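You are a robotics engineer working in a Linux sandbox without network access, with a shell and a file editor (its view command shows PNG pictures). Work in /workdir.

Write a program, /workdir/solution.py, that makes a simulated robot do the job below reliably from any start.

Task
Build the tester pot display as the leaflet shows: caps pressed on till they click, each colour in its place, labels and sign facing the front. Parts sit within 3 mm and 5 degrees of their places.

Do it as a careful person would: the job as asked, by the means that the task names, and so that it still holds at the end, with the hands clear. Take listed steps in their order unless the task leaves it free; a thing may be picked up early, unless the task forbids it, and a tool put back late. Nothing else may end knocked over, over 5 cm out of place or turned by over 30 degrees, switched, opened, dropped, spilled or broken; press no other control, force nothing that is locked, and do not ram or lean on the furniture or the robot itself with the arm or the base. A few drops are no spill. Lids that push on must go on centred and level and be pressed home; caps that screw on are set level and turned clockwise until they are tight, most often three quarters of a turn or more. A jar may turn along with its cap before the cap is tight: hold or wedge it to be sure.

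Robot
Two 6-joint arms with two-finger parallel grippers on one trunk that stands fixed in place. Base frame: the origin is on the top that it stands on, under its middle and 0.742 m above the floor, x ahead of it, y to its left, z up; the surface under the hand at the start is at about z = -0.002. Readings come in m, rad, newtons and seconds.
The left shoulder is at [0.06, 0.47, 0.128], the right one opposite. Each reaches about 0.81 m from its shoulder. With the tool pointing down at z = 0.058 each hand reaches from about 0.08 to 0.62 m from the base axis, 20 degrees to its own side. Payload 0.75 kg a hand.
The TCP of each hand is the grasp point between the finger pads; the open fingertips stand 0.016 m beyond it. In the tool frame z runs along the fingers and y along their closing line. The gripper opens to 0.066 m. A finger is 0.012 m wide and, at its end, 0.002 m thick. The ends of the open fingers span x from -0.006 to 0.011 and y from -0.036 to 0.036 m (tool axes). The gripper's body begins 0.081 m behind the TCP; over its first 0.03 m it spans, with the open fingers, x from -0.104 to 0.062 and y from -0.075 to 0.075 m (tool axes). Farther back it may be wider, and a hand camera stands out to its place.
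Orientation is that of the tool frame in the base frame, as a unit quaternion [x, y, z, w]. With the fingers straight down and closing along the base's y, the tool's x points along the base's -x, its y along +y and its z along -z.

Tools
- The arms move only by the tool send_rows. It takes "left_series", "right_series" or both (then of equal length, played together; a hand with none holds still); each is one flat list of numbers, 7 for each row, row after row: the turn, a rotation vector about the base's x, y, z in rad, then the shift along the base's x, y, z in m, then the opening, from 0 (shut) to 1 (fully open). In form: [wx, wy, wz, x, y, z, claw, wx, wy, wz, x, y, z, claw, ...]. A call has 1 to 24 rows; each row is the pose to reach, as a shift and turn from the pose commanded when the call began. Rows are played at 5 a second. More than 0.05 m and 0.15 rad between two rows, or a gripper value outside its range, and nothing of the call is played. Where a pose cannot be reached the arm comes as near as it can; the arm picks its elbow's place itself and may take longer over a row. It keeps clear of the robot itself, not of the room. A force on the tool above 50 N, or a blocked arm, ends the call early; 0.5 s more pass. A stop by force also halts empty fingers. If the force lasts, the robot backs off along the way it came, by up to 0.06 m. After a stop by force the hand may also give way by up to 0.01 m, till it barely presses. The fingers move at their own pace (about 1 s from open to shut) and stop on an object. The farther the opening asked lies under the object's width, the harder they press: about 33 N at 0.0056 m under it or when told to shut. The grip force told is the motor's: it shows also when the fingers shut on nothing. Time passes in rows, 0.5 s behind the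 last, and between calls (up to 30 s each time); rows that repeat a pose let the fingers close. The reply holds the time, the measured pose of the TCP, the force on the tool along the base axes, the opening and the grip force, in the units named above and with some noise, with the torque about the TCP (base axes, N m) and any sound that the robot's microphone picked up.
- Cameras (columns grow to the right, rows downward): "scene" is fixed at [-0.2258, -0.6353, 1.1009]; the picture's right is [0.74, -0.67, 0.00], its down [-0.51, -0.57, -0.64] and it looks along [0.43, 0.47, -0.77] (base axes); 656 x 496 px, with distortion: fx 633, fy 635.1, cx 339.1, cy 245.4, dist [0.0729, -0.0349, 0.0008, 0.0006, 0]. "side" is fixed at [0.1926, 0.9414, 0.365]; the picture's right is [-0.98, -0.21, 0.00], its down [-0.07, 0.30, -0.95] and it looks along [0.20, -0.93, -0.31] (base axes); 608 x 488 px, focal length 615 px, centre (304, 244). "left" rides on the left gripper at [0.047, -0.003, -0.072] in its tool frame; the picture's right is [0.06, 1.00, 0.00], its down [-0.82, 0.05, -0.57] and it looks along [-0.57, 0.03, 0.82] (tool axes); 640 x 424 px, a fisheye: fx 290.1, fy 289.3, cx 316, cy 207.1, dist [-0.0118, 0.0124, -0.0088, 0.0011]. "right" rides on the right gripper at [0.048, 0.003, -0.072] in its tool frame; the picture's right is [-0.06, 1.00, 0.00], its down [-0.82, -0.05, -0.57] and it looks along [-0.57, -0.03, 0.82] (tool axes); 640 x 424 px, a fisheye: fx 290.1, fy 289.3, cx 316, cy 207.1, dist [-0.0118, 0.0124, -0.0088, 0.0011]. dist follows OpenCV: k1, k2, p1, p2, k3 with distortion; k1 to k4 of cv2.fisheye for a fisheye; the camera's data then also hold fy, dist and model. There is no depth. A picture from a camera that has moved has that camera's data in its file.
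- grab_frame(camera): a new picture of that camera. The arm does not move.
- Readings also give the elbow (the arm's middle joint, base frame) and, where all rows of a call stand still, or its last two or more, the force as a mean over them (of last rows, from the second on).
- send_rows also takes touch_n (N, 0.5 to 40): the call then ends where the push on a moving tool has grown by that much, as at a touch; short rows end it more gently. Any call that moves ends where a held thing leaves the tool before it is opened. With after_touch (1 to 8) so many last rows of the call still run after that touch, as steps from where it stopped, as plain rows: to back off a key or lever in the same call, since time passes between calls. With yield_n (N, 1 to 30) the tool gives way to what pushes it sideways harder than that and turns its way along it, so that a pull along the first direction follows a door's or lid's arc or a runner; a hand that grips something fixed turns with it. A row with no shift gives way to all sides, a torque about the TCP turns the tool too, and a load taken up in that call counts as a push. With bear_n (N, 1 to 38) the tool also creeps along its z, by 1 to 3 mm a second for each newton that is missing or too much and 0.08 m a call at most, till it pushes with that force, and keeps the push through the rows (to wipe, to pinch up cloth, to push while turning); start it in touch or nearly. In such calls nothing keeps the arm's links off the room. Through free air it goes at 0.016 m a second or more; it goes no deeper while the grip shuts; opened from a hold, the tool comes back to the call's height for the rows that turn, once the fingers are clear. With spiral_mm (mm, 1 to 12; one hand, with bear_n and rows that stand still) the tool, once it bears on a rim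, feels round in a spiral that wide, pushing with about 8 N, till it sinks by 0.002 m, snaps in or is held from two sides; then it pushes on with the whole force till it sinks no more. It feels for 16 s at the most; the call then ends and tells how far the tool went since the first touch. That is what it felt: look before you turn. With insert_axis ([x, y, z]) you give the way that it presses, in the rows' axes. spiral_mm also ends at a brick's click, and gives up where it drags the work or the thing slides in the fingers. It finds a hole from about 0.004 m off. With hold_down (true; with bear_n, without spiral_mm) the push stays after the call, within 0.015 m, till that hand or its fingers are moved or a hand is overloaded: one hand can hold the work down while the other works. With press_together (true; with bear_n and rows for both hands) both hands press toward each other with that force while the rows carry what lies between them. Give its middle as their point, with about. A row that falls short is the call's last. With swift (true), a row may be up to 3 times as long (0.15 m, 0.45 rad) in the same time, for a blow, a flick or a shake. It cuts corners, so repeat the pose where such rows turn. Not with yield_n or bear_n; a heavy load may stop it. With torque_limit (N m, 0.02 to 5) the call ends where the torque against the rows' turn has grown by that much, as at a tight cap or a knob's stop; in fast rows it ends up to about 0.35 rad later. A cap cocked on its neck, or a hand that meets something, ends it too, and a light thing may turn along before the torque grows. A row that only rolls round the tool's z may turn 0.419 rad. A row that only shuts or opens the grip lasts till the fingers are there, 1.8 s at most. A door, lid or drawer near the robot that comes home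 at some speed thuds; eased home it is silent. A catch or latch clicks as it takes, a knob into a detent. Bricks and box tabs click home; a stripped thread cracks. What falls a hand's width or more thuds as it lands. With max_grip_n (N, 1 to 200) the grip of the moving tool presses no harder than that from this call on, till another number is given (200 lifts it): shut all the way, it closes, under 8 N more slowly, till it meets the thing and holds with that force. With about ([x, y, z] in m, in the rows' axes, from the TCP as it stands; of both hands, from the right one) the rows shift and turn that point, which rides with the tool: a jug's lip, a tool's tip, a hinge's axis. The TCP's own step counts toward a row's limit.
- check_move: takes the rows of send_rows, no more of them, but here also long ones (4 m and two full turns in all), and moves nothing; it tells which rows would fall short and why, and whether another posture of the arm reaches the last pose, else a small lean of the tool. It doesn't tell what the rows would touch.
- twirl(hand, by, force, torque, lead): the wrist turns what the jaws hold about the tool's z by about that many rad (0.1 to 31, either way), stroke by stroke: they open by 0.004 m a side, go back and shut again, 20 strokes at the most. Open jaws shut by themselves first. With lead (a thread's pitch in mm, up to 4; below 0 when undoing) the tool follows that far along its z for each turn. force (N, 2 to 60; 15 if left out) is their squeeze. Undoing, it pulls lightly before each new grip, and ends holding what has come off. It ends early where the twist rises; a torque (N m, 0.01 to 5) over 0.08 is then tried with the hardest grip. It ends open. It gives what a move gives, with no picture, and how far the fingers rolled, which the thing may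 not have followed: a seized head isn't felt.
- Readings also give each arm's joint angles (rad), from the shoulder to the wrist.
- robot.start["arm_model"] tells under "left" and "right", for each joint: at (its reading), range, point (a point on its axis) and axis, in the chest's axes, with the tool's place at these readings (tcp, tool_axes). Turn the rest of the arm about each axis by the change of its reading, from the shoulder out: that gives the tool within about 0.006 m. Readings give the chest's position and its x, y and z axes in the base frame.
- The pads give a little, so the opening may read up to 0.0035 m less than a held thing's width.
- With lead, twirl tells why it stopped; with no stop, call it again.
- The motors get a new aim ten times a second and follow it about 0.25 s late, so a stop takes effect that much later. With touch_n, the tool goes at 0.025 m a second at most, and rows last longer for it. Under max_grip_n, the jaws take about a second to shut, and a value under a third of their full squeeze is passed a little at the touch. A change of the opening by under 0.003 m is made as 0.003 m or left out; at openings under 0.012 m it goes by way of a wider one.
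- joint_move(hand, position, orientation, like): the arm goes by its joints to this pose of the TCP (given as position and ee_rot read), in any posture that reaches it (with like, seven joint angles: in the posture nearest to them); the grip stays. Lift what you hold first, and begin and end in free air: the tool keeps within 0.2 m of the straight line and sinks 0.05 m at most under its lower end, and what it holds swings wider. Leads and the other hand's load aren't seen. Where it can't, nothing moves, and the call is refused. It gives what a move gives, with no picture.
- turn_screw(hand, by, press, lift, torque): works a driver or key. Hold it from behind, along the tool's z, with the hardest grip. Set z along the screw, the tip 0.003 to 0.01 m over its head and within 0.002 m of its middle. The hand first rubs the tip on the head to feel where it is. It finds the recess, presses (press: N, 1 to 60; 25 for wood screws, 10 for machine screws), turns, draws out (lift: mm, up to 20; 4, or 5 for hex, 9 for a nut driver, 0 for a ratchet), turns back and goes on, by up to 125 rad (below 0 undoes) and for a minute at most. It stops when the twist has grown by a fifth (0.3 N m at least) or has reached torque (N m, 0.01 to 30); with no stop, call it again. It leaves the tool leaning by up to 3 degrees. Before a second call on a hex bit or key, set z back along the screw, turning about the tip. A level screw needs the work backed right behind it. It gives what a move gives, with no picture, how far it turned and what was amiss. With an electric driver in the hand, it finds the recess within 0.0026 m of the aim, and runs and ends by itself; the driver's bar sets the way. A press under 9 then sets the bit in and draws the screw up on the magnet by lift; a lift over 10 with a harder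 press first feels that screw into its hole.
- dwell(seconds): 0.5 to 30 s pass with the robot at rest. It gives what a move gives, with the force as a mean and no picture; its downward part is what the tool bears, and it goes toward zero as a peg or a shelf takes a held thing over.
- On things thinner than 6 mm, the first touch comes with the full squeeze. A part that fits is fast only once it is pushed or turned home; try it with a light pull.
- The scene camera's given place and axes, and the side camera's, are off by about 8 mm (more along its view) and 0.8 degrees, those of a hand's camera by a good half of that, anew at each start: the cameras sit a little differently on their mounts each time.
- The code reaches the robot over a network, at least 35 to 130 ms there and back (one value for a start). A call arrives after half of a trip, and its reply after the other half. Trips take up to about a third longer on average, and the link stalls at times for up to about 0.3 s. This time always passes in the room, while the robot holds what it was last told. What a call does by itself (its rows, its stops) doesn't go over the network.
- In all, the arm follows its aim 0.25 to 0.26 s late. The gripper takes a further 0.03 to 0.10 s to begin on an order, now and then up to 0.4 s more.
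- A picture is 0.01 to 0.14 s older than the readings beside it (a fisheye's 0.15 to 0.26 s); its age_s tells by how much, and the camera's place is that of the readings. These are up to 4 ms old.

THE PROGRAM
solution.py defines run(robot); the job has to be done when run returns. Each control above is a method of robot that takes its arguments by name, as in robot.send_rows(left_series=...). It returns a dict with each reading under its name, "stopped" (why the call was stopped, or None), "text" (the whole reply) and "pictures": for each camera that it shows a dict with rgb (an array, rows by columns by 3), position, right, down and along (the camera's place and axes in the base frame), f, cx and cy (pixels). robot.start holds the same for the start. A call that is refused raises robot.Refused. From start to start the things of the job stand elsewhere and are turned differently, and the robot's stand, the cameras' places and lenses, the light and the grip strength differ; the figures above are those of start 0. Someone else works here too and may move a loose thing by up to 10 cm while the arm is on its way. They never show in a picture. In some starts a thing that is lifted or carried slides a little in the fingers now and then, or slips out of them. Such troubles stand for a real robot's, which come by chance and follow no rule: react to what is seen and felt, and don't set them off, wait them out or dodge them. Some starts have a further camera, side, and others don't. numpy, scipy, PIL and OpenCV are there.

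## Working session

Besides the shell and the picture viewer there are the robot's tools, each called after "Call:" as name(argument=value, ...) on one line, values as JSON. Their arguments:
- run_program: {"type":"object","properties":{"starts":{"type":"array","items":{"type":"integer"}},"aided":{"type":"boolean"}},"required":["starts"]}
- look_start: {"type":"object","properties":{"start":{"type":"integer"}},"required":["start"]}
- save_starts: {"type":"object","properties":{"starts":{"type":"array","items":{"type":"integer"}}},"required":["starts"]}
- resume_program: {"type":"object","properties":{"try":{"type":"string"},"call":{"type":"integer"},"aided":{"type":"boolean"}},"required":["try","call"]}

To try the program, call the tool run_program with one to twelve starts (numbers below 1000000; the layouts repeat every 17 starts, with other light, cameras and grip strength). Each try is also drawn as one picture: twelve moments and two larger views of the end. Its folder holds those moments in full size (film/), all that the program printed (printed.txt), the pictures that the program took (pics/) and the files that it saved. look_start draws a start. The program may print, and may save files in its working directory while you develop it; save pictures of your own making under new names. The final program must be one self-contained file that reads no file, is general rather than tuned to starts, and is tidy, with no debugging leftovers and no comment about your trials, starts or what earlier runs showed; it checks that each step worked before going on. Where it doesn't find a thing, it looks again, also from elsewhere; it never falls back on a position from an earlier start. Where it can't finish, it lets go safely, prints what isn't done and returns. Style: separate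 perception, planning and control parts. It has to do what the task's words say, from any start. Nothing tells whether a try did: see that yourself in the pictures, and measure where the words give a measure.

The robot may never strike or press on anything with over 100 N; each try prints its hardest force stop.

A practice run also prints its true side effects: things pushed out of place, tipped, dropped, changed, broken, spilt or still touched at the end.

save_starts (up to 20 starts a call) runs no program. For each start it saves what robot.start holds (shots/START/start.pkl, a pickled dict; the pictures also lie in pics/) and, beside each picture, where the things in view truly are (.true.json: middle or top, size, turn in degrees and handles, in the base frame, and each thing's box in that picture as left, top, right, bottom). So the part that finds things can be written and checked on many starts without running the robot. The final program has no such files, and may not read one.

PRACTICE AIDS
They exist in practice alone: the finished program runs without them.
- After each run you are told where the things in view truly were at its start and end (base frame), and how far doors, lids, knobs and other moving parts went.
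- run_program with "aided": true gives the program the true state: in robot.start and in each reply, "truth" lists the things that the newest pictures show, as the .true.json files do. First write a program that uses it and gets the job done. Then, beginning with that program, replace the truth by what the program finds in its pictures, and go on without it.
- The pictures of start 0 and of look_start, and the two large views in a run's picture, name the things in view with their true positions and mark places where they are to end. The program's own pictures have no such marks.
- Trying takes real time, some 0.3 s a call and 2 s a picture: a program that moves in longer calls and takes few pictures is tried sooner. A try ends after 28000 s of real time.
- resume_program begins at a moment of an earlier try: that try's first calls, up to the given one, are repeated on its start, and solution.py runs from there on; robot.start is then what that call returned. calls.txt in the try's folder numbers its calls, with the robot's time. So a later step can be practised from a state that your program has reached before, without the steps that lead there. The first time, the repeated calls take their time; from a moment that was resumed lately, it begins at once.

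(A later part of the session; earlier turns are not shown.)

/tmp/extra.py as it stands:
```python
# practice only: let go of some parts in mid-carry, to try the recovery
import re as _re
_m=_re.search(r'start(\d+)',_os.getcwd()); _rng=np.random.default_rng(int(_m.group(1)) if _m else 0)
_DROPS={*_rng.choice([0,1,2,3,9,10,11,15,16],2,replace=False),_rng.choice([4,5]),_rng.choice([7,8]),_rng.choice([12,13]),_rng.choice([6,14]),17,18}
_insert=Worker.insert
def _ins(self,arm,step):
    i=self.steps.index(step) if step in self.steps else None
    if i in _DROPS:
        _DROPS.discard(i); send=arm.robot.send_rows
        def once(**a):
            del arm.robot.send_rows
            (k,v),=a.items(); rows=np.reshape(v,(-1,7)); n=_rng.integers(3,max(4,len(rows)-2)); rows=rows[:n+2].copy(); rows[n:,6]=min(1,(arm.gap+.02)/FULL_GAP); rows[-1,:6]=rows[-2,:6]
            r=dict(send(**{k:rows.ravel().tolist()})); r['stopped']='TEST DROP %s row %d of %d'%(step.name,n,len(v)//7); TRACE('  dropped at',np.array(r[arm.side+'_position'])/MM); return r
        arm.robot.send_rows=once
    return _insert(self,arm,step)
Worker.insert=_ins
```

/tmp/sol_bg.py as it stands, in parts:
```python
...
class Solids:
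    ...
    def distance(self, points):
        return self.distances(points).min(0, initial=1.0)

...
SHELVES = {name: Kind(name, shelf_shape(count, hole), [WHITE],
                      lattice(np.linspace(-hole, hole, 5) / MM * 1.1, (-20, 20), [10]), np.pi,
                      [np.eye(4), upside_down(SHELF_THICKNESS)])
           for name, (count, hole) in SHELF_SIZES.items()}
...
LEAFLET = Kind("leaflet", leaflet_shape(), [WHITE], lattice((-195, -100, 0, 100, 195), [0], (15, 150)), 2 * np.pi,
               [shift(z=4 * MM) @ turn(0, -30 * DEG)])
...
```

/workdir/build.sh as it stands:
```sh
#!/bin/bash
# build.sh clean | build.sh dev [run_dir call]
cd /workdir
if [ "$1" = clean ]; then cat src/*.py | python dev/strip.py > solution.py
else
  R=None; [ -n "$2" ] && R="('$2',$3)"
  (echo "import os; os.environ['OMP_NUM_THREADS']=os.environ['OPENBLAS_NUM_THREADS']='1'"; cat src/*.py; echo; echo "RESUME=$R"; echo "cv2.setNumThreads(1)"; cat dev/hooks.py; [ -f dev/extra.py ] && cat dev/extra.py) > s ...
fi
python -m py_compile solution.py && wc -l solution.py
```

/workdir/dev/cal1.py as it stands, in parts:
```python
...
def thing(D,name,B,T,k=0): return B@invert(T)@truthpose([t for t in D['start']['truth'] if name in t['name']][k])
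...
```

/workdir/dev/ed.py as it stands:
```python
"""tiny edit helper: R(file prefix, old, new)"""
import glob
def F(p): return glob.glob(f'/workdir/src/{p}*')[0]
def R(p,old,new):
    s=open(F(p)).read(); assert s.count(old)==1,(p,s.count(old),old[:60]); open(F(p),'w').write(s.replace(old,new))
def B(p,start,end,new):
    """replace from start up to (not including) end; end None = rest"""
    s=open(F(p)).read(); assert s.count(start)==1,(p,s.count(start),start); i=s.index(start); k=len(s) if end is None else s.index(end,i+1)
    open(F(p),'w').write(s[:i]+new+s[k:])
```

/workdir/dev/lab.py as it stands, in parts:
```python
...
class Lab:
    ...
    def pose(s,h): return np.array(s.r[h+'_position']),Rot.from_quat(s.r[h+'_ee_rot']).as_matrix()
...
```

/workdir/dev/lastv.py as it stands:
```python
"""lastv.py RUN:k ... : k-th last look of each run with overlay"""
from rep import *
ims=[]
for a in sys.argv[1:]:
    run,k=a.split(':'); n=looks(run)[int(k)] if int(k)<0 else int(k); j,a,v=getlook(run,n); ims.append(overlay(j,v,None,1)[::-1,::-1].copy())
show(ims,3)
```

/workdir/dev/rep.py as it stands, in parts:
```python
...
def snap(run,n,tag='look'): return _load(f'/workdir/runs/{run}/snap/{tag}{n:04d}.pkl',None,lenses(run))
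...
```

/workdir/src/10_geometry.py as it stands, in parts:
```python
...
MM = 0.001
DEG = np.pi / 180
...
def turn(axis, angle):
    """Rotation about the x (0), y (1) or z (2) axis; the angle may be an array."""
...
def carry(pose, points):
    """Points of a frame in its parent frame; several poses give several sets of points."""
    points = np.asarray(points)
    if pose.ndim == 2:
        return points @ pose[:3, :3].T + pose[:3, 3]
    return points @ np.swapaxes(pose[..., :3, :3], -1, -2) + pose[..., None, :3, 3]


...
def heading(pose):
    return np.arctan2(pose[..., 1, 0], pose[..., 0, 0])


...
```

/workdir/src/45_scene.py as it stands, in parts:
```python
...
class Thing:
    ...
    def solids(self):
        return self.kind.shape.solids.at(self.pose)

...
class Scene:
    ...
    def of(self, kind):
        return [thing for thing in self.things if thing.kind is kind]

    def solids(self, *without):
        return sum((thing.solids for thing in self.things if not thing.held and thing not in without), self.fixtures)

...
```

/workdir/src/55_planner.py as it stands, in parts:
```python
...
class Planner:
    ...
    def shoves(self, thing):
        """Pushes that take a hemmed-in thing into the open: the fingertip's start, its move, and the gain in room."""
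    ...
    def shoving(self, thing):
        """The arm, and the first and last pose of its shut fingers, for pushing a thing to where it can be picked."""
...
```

Call:
resume_program(try="045_start71", call=1049, aided=true)

```text
start 71: the program ran to its end; ended at 1566 s after 142 calls; force stops 0; side effects: none; picture: runs/046_start71/film.png
truly, at the start (base frame, m): display base middle [0.314, -0.048, 0.004], turned -177.0 degrees; short post middle [0.346, -0.474, 0.03], turned 70.0 degrees; short post middle [0.498, -0.223, 0.03], turned 19.0 degrees; long post middle [0.402, -0.4, 0.062], turned -91.0 degrees; long post middle [0.462, -0.402, 0.062], turned -91.0 degrees; long shelf middle [0.335, -0.23, -0.004], turned 11.0 degrees; short shelf middle [0.334, -0.318, -0.004], turned 5.0 degrees; sign arch middle [0.478, 0.279, 0.039], turned -86.0 degrees; header sign middle [0.589, -0.336, 0.031], turned -99.0 degrees; red tester pot middle [0.321, 0.255, 0.017], turned -41.0 degrees; orange tester pot middle [0.396, 0.366, 0.017], turned -113.0 degrees; yellow tester pot middle [0.153, 0.096, 0.017], turned 119.0 degrees; green tester pot middle [0.304, 0.358, 0.017], turned -15.0 degrees; teal tester pot middle [0.175, 0.347, 0.017], turned -77.0 degrees; blue tester pot middle [0.464, 0.126, 0.017], turned 49.0 degrees; purple tester pot middle [0.189, 0.269, 0.017], turned -67.0 degrees
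truly, at the end (base frame, m): display base middle [0.314, -0.048, 0.004], turned -177.0 degrees; short post middle [0.21, -0.056, 0.04], turned 72.0 degrees; short post middle [0.42, -0.047, 0.04], turned 22.0 degrees; long post middle [0.391, -0.112, 0.067], turned -83.0 degrees; long post middle [0.245, -0.119, 0.067], turned 9.0 degrees; long shelf middle [0.315, -0.051, 0.062], turned 3.0 degrees; short shelf middle [0.319, -0.115, 0.112], turned 3.0 degrees; sign arch middle [0.317, -0.115, 0.157], turned -177.0 degrees; header sign middle [0.318, -0.115, 0.22], turned -177.0 degrees; red tester pot middle [0.407, 0.017, 0.037], turned -178.0 degrees; orange tester pot middle [0.344, 0.013, 0.037], turned -176.0 degrees; yellow tester pot middle [0.28, 0.01, 0.037], turned -179.0 degrees; green tester pot middle [0.216, 0.008, 0.037], turned -177.0 degrees; teal tester pot middle [0.379, -0.048, 0.087], turned -177.0 degrees; blue tester pot middle [0.316, -0.051, 0.087], turned -177.0 degrees; purple tester pot middle [0.252, -0.054, 0.087], turned -177.0 degrees
The display is built.
cpu 7
```

```bash
cd /workdir; awk '/STEP sign/{exit} 1' runs/046_start71/trace.txt | cut -c1-150 | head -50; cd dev; cat > t23.py <<'E'
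from rep import *
j=snap('045_start62',832,'step'); t=j.scene.of(SHELVES['short shelf'])[0]; P=j.planner; sc=j.scene
skin=carry(t.pose,t.kind.skin); print(t.middle/MM,heading(t.pose)/DEG,sc.of(LEAFLET)[0].pose[:3,3]/MM,heading(sc.of(LEAFLET)[0].pose)/DEG)
for n,O in(('all',sc.solids(t)+sc.clutter),('base',sc.base.solids),('leaf',sc.of(LEAFLET)[0].solids),('clutter',sc.clutter)):
  for a in(-90,-96,-105,-120):
    way=turn(2,a*DEG)[:3,0]; print(n,a,[(round(O.distance(skin+r*way).min()/MM),round(O.distance(skin+r*way).clip(0,.08).mean()/MM)) for r in(0,.03,.06,.1,.14)])
E
python t23.py; python lastv.py 045_start62:-1 045_start62:-2 045_start62:-3
```

```text
1049 0s snapshot cpu 1
1049 0s STEP arch left 5.5 stage air tilt 30
1054 1378s   track arch score 0.53 (0.61 0.50 0.47) moved [6.8 -1.0 0.6 -0.3 -0.1 -0.1]
1058 1382s   track arch score 0.45 (0.64 0.44 0.37) moved [-4.2 0.3 0.2 -0.1 -0.0 0.0]
1060 1384s   gap 18.4 hold off [-0.2 -1.5 0.7 0.3 -0.1 0.0]
1066 1392s   held 0.63 0.68 97 [4.1 -0.6 0.8 0.6 0.6 0.6] [3.7 -0.5 1.3 0.7 0.2 0.7] SLID
1070 1398s   track arch score 0.49 (0.62 0.42 0.47) moved [1.2 -0.7 1.4 -0.5 0.8 -0.0]
1074 1402s   track arch score 0.47 (0.65 0.47 0.37) moved [1.6 -1.6 -0.3 -1.3 -1.3 0.1]
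1076 1404s   gap 18.9 hold off [1.1 -1.0 -1.6 0.3 -0.6 0.0]
1091 1434s   display 0.86 132 [-0.7 -0.3 -0.2 -0.0 -0.3 0.1] [0.4 0.4 0.5]
1091 1434s   support 0.89 32 [-0.0 0.0 0.0 -0.0 -0.0 0.2]
1091 1434s   display 0.84 351 [-0.5 -0.2 -0.0 0.0 -0.2 -0.3] [0.4 0.4 0.3]
1091 1434s   support 0.80 150 [-0.2 0.1 -0.1 0.1 0.1 0.3]
1091 1434s   held 0.72 0.72 275 [-1.9 0.0 1.1 1.6 -0.4 0.6] [-2.0 0.0 1.1 1.6 -0.4 0.7] 
1097 1439s   display 0.78 219 [-0.2 -0.0 0.2 0.0 -0.4 0.3] [0.4 0.3 0.4]
1097 1439s   support 0.90 49 [0.1 0.0 0.0 -0.0 0.0 0.1]
1097 1439s   display 0.83 347 [-0.9 -0.1 -0.0 0.0 -0.2 -0.4] [0.4 0.4 0.3]
1097 1439s   support 0.79 145 [-0.2 0.1 -0.1 0.1 0.0 0.3]
1097 1439s   held 0.73 0.73 282 [-0.1 0.1 -0.1 0.3 0.0 0.1] [-0.1 0.1 -0.1 0.3 -0.0 0.1] 
1098 1440s   lower [-0.2 0.5 22.8 -0.2 0.4 22.6] [1.8]
1099 1441s   lower [0.3 -0.3 16.7 0.3 0.0 16.8] [1.5]
1100 1442s   lower [0.6 -0.5 12.9 0.6 -0.2 13.0] [1.8]
1101 1442s   lower [0.3 -0.8 9.2 0.3 -0.8 9.3] [2.3]
1102 1443s   lower [0.2 -0.8 5.1 0.2 -0.4 5.1] [2.5]
1103 1444s   lower [0.2 -1.0 1.4 0.2 -1.0 1.4] [1.9]
1104 1445s   lower [-0.4 -1.3 -0.1 -0.4 -0.9 -0.4] [4.6]
1108 1447s   held 0.78 0.78 270 [0.1 -0.0 0.0 -0.0 -0.1 -0.0] [0.1 -0.0 0.0 -0.0 -0.1 -0.0] 
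1108 1447s   height [0.1 -0.3]
1114 1453s   display 0.78 439 [-0.2 0.0 0.3 0.1 -0.4 0.3] [0.4 0.3 0.4]
1114 1453s   misfit arch 0.70 143 [0.2 0.1 1.2 -0.0 0.4 0.1] 2.0
1114 1453s snapshot cpu 3
[ 536.39 -149.92   -4.35] -95.75201471686836 [ 571.19 -122.65   -4.95] -94.36496892356782
all -90 [(4, 12), (2, 13), (0, 15), (-2, 18), (-3, 25)]
all -96 [(4, 12), (3, 13), (3, 16), (3, 21), (3, 30)]
all -105 [(4, 12), (-1, 13), (-6, 17), (-11, 26), (-11, 38)]
all -120 [(4, 12), (-9, 14), (-11, 19), (-11, 25), (-11, 36)]
base -90 [(4, 32), (6, 35), (9, 42), (13, 53), (17, 62)]
base -96 [(4, 32), (3, 32), (3, 37), (3, 47), (3, 55)]
base -105 [(4, 32), (-1, 28), (-6, 30), (-11, 38), (-11, 47)]
base -120 [(4, 32), (-9, 23), (-11, 20), (-11, 26), (-11, 36)]
leaf -90 [(4, 32), (2, 30), (0, 28), (-2, 25), (-3, 28)]
leaf -96 [(4, 32), (5, 32), (5, 33), (6, 34), (7, 40)]
leaf -105 [(4, 32), (9, 37), (14, 42), (21, 50), (28, 58)]
leaf -120 [(4, 32), (15, 44), (28, 56), (45, 67), (63, 75)]
clutter -90 [(335, 80), (325, 80), (318, 80), (312, 80), (311, 80)]
clutter -96 [(335, 80), (322, 80), (312, 80), (302, 80), (297, 80)]
clutter -105 [(335, 80), (318, 80), (304, 80), (287, 80), (275, 80)]
clutter -120 [(335, 80), (312, 80), (291, 80), (264, 80), (241, 80)]
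```

```bash
cd /workdir/dev && python - <<'E'
from ed import *
R('55','''        for way, length in itertools.product(turn(2, np.arange(0, 360, 15) * DEG)[:, :3, 0], (30 * MM, 60 * MM)):
''','''        ways = turn(2, heading(thing.pose) + np.arange(0, 360, 15) * DEG)[:, :3, 0]
        for way, length in itertools.product(ways, (30 * MM, 60 * MM, 1.4 * thing.kind.reach)):
''')
R('55','np.outer([0, 0.5, 1], move)','np.outer(np.linspace(0, 1, 5), move)')
R('55','*tools[::2, costs.argmin()]','*tools[[0, -1], costs.argmin()]')
E
cat > t23.py <<'E'
from rep import *
j=snap('045_start62',832,'step'); t=j.scene.of(SHELVES['short shelf'])[0]; P=j.planner
for tip,m,g in P.shoves(t): print(tip/MM,m/MM,g/MM)
print(P.shoving(t))
E
python t23.py; cd ..; ./build.sh dev 045_start62 832
```

```text
[ 530.83 -205.12   -4.38] [ -13.77 -136.75    0.  ] 14.801283027232714
['right', array([[-0.  , -1.  ,  0.  ,  0.53],
       [-0.97,  0.  ,  0.26, -0.21],
       [-0.26,  0.  , -0.97,  0.01],
       [ 0.  ,  0.  ,  0.  ,  1.  ]]), array([[-0.  , -1.  ,  0.  ,  0.52],
       [-0.97,  0.  ,  0.26, -0.34],
       [-0.26,  0.  , -0.97,  0.01],
       [ 0.  ,  0.  ,  0.  ,  1.  ]])]
2952 solution.py
```

Call:
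resume_program(try="045_start62", call=832, aided=true)

```text
start 62: the program ran to its end; ended at 2135 s after 560 calls; force stops 0; side effects: none; picture: runs/047_start62/film.png
truly, at the start (base frame, m): display base middle [0.405, -0.1, 0.004], turned -95.0 degrees; short post middle [0.477, -0.468, 0.029], turned 144.0 degrees; short post middle [0.153, -0.056, 0.029], turned 91.0 degrees; long post middle [0.338, -0.471, 0.062], turned -93.0 degrees; long post middle [0.397, -0.474, 0.062], turned -93.0 degrees; long shelf middle [0.229, -0.272, -0.004], turned -6.0 degrees; short shelf middle [0.312, -0.358, -0.004], turned -3.0 degrees; sign arch middle [0.518, 0.181, 0.039], turned -94.0 degrees; header sign middle [0.577, -0.462, 0.031], turned -107.0 degrees; red tester pot middle [0.361, 0.188, 0.017], turned -71.0 degrees; orange tester pot middle [0.45, 0.284, 0.017], turned -101.0 degrees; yellow tester pot middle [0.186, 0.062, 0.017], turned -49.0 degrees; green tester pot middle [0.386, 0.266, 0.017], turned -104.0 degrees; teal tester pot middle [0.18, 0.287, 0.017], turned -63.0 degrees; blue tester pot middle [0.459, 0.115, 0.017], turned -11.0 degrees; purple tester pot middle [0.269, 0.137, 0.017], turned -96.0 degrees
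truly, at the end (base frame, m): display base middle [0.405, -0.1, 0.004], turned -95.0 degrees; short post middle [0.4, -0.205, 0.039], turned 145.0 degrees; short post middle [0.417, 0.005, 0.039], turned 116.0 degrees; long post middle [0.466, -0.178, 0.067], turned -16.0 degrees; long post middle [0.479, -0.032, 0.067], turned 114.0 degrees; long shelf middle [0.408, -0.1, 0.062], turned -95.0 degrees; short shelf middle [0.533, -0.151, -0.004], turned -94.0 degrees; sign arch middle [0.518, 0.181, 0.039], turned -94.0 degrees; header sign middle [0.577, -0.462, 0.031], turned -107.0 degrees; red tester pot middle [0.353, 0.0, 0.037], turned -96.0 degrees; orange tester pot middle [0.347, -0.064, 0.037], turned -96.0 degrees; yellow tester pot middle [0.342, -0.127, 0.037], turned -95.0 degrees; green tester pot middle [0.336, -0.189, 0.037], turned -95.0 degrees; teal tester pot middle [0.413, -0.036, 0.087], turned -97.0 degrees; blue tester pot middle [0.408, -0.101, 0.087], turned -93.0 degrees; purple tester pot middle [0.402, -0.164, 0.087], turned -95.0 degrees
Setback: the short shelf could not be taken the right way.
Setback: the short shelf could not be taken the right way.
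Setback: no way was found to take the short shelf to its place.
Setback: no way was found to take the short shelf to its place.
Setback: no way was found to take the short shelf to its place.
Setback: no way was found to take the short shelf to its place.
Setback: no way was found to take the short shelf to its place.
Not done: place the short shelf, place the pink, place the grey, place the arch, place the sign.
cpu 91
```

```bash
cd /workdir && ls && ls src dev backup && diff backup/src_ctx11/55_planner.py src/55_planner.py; cat build.sh
```

```text
__pycache__
backup
build.sh
data
dev
pics
runs
shots
solution.py
src
start0
view
backup:
clean_ctx12a.py
src_ctx10
src_ctx11
src_ctx3
src_ctx4
src_ctx5
src_ctx6
src_ctx7
src_ctx8
src_ctx9

dev:
__pycache__
body.py
cal1.py
cal2.py
cal3.py
cam.py
col1.py
col2.py
cov.py
crop.py
det1.py
det2.py
det3.py
dim1.py
dim2.py
dim3.py
dim4.py
dim5.py
dim6.py
dim7.py
dr1.py
e_.py
ed.py
ends.py
extra_drop.py
fake.py
fing.py
fing2.py
fing3.py
fing4.py
fit0.py
fit1.py
fit2.py
fit3.py
ft.sh
hooks.py
jm1.py
jm2.py
jm3.py
kin.py
kp.py
lab.py
lab2.py
lastv.py
lay.py
lb.py
lb2.py
lb3.py
lb4.py
lb5.py
list.py
load.py
mont.py
pc.py
plan1.py
pt.py
rep.py
s12.py
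servo_exp.py
sg.py
sg2.py
st1.py
st2.py
stats.py
stiff.py
strip.py
sv.py
t1.py
t10.py
t11.py
t12.py
t13.py
t14.py
t15.py
t16.py
t17.py
t18.py
t19.py
t2.py
t20.py
t21.py
t22.py
t23.py
t3.py
t4.py
t5.py
t6.py
t7.py
t8.py
t9.py
tile.py
tilts.py
tr.sh
v1.py
v2.py
why.py
x_.py

src:
10_geometry.py
20_solids.py
25_kit.py
27_kinds.py
30_view.py
40_search.py
42_calibration.py
45_scene.py
48_leaflet.py
50_grips.py
55_planner.py
60_arm.py
70_worker.py
80_job.py
238c238,239
<         for way, length in itertools.product(turn(2, np.arange(0, 360, 15) * DEG)[:, :3, 0], (30 * MM, 60 * MM)):
---
>         ways = turn(2, heading(thing.pose) + np.arange(0, 360, 15) * DEG)[:, :3, 0]
>         for way, length in itertools.product(ways, (30 * MM, 60 * MM, 1.4 * thing.kind.reach)):
245a247,248
>             elif thing.kind in SHELVES.values() and thing.pose[2, 2] < -0.99:
>                 tip = thing.middle + 0.6 * thing.kind.reach * (way @ thing.pose[:3, 0]) * thing.pose[:3, 0]
257c260
<             tools = shift(*(tip + np.outer([0, 0.5, 1], move)).T)[:, None] @ hands
---
>             tools = shift(*(tip + np.outer(np.linspace(0, 1, 5), move)).T)[:, None] @ hands
261c264
<             options.append((costs.min(), side, *tools[::2, costs.argmin()]))
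---
>             options.append((costs.min(), side, *tools[[0, -1], costs.argmin()]))
#!/bin/bash
# build.sh clean | build.sh dev [run_dir call]
cd /workdir
if [ "$1" = clean ]; then cat src/*.py | python dev/strip.py > solution.py
else
  R=None; [ -n "$2" ] && R="('$2',$3)"
  (echo "import os; os.environ['OMP_NUM_THREADS']=os.environ['OPENBLAS_NUM_THREADS']='1'"; cat src/*.py; echo; echo "RESUME=$R"; echo "cv2.setNumThreads(1)"; cat dev/hooks.py; [ -f dev/extra.py ] && cat dev/extra.py) > solution.py
fi
python -m py_compile solution.py && wc -l solution.py
```

```bash
cd /workdir && diff -r backup/src_ctx11 src | head -200
```

```text
diff -r backup/src_ctx11/10_geometry.py src/10_geometry.py
13a14
> from functools import cached_property
diff -r backup/src_ctx11/30_view.py src/30_view.py
78a79,83
>     @cached_property
>     def backdrop(self):
>         """The picture without its small things."""
>         return cv2.medianBlur(self.rgb, 61)
> 
diff -r backup/src_ctx11/40_search.py src/40_search.py
16c16,23
< def colour_agreement(points, views, wanted, shun_table=False):
---
> def blending(view, points):
>     """From 0 to 1: how much the colour at each point is like that of its surroundings."""
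>     here, around = (sample(image, view.project(points)) / view.white + 0.03 for image in (view.rgb, view.backdrop))
>     hue, lightness = 1 - (unit(here) * unit(around)).sum(1), np.log(here.sum(1) / around.sum(1))
>     return np.exp(-hue / 0.035 ** 2 - (lightness / 0.12) ** 2)
> 
> 
> def colour_agreement(points, views, wanted, shun_backdrop=False):
26,27c33,34
<         if shun_table:
<             agreement *= 1 - 0.8 * np.exp((unit(colours + 0.03) @ unit(view.table + 0.03) - 1) / 0.025 ** 2)[:, None]
---
>         if shun_backdrop:
>             agreement *= 1 - 0.8 * blending(view, points[near])[:, None]
101,106c108,109
<         edges = edge_scores(kind.shape, placed, views, 2.5, round_thing, samples=30)
<         best = np.argsort(-edges * np.sqrt(hues))[:2000]
<         for detail in kind.details:
<             edges[best] = np.minimum(edges[best], 0.05 + 2 * edge_scores(detail, placed[best], views, 2.5, round_thing))
<         poses.append(placed[best])
<         scores.append(edges[best] * np.sqrt(hues[best]))
---
>         poses.append(placed)
>         scores.append(edge_scores(kind.shape, placed, views, 2.5, round_thing, samples=30) * np.sqrt(hues))
diff -r backup/src_ctx11/45_scene.py src/45_scene.py
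383c383,384
<         kept, moved = (fit_pose(shape, start, [view], leeway, expected=pose, frame=pads, wobble=Eye.STEADY / 2)
---
>         views, others = ([view, front], self.solids()) if front else ([view], None)
>         kept, moved = (fit_pose(shape, start, views, leeway, others, expected=pose, frame=pads, wobble=Eye.STEADY / 2)
diff -r backup/src_ctx11/55_planner.py src/55_planner.py
238c238,239
<         for way, length in itertools.product(turn(2, np.arange(0, 360, 15) * DEG)[:, :3, 0], (30 * MM, 60 * MM)):
---
>         ways = turn(2, heading(thing.pose) + np.arange(0, 360, 15) * DEG)[:, :3, 0]
>         for way, length in itertools.product(ways, (30 * MM, 60 * MM, 1.4 * thing.kind.reach)):
245a247,248
>             elif thing.kind in SHELVES.values() and thing.pose[2, 2] < -0.99:
>                 tip = thing.middle + 0.6 * thing.kind.reach * (way @ thing.pose[:3, 0]) * thing.pose[:3, 0]
257c260
<             tools = shift(*(tip + np.outer([0, 0.5, 1], move)).T)[:, None] @ hands
---
>             tools = shift(*(tip + np.outer(np.linspace(0, 1, 5), move)).T)[:, None] @ hands
261c264
<             options.append((costs.min(), side, *tools[::2, costs.argmin()]))
---
>             options.append((costs.min(), side, *tools[[0, -1], costs.argmin()]))
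diff -r backup/src_ctx11/70_worker.py src/70_worker.py
136c136
<         """The hand that holds the sign sees it edge on, so the other hand's camera watches from the front."""
---
>         """A hand sees the arch or the sign that it holds edge on, so the other's camera watches from the front."""
158c158
<         if step.support == "arch":
---
>         if step.kind in (ARCH, SIGN) and step.support != "table":
```

```bash
cd /workdir && cp backup/src_ctx11/55_planner.py src/ && ./build.sh clean && awk 'length>120' solution.py | wc -l && grep -n -E "TRACE|DBG|#dev|truth|RESUME|open\(" solution.py; cp solution.py backup/clean_ctx13a.py; rm -rf backup/src_ctx13; cp -r src backup/src_ctx13; python -m pyflakes solution.py 2>&1 | head; sed -n 1,40p solution.py
```

```text
2852 solution.py
0
python3.13: No module named pyflakes
"""Build the tester pot display with two arms and their hand cameras.

The hand cameras first tour the table. Their pictures serve to calibrate both arms on the display's base, and to
find each part by fitting its edges. The parts are then placed in the leaflet's order, guided by the camera of the
hand that holds them. Each step is checked before the next begins; a part that has gone astray is looked for anew.

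The file runs: geometry, the shapes of the kit, perception, planning, control.
Lengths are in metres, angles in radians, and a pose is a 4 x 4 matrix in the robot's base frame.
"""
import itertools
from collections import Counter
from contextlib import suppress
from dataclasses import dataclass, field, replace
from functools import cached_property

import cv2
import numpy as np
from scipy.optimize import least_squares, linear_sum_assignment
from scipy.spatial.distance import cdist
from scipy.spatial.transform import Rotation

MM = 0.001
DEG = np.pi / 180
UP = np.array([0.0, 0.0, 1.0])


class Setback(Exception):
    """A step did not work out; the caller may look again and try another way."""


# ======================================================================================
# Geometry
# ======================================================================================

def shift(x=0.0, y=0.0, z=0.0):
    x, y, z = np.broadcast_arrays(x, y, z)
    pose = np.tile(np.eye(4), x.shape + (1, 1))
    pose[..., 0, 3], pose[..., 1, 3], pose[..., 2, 3] = x, y, z
    return pose
```

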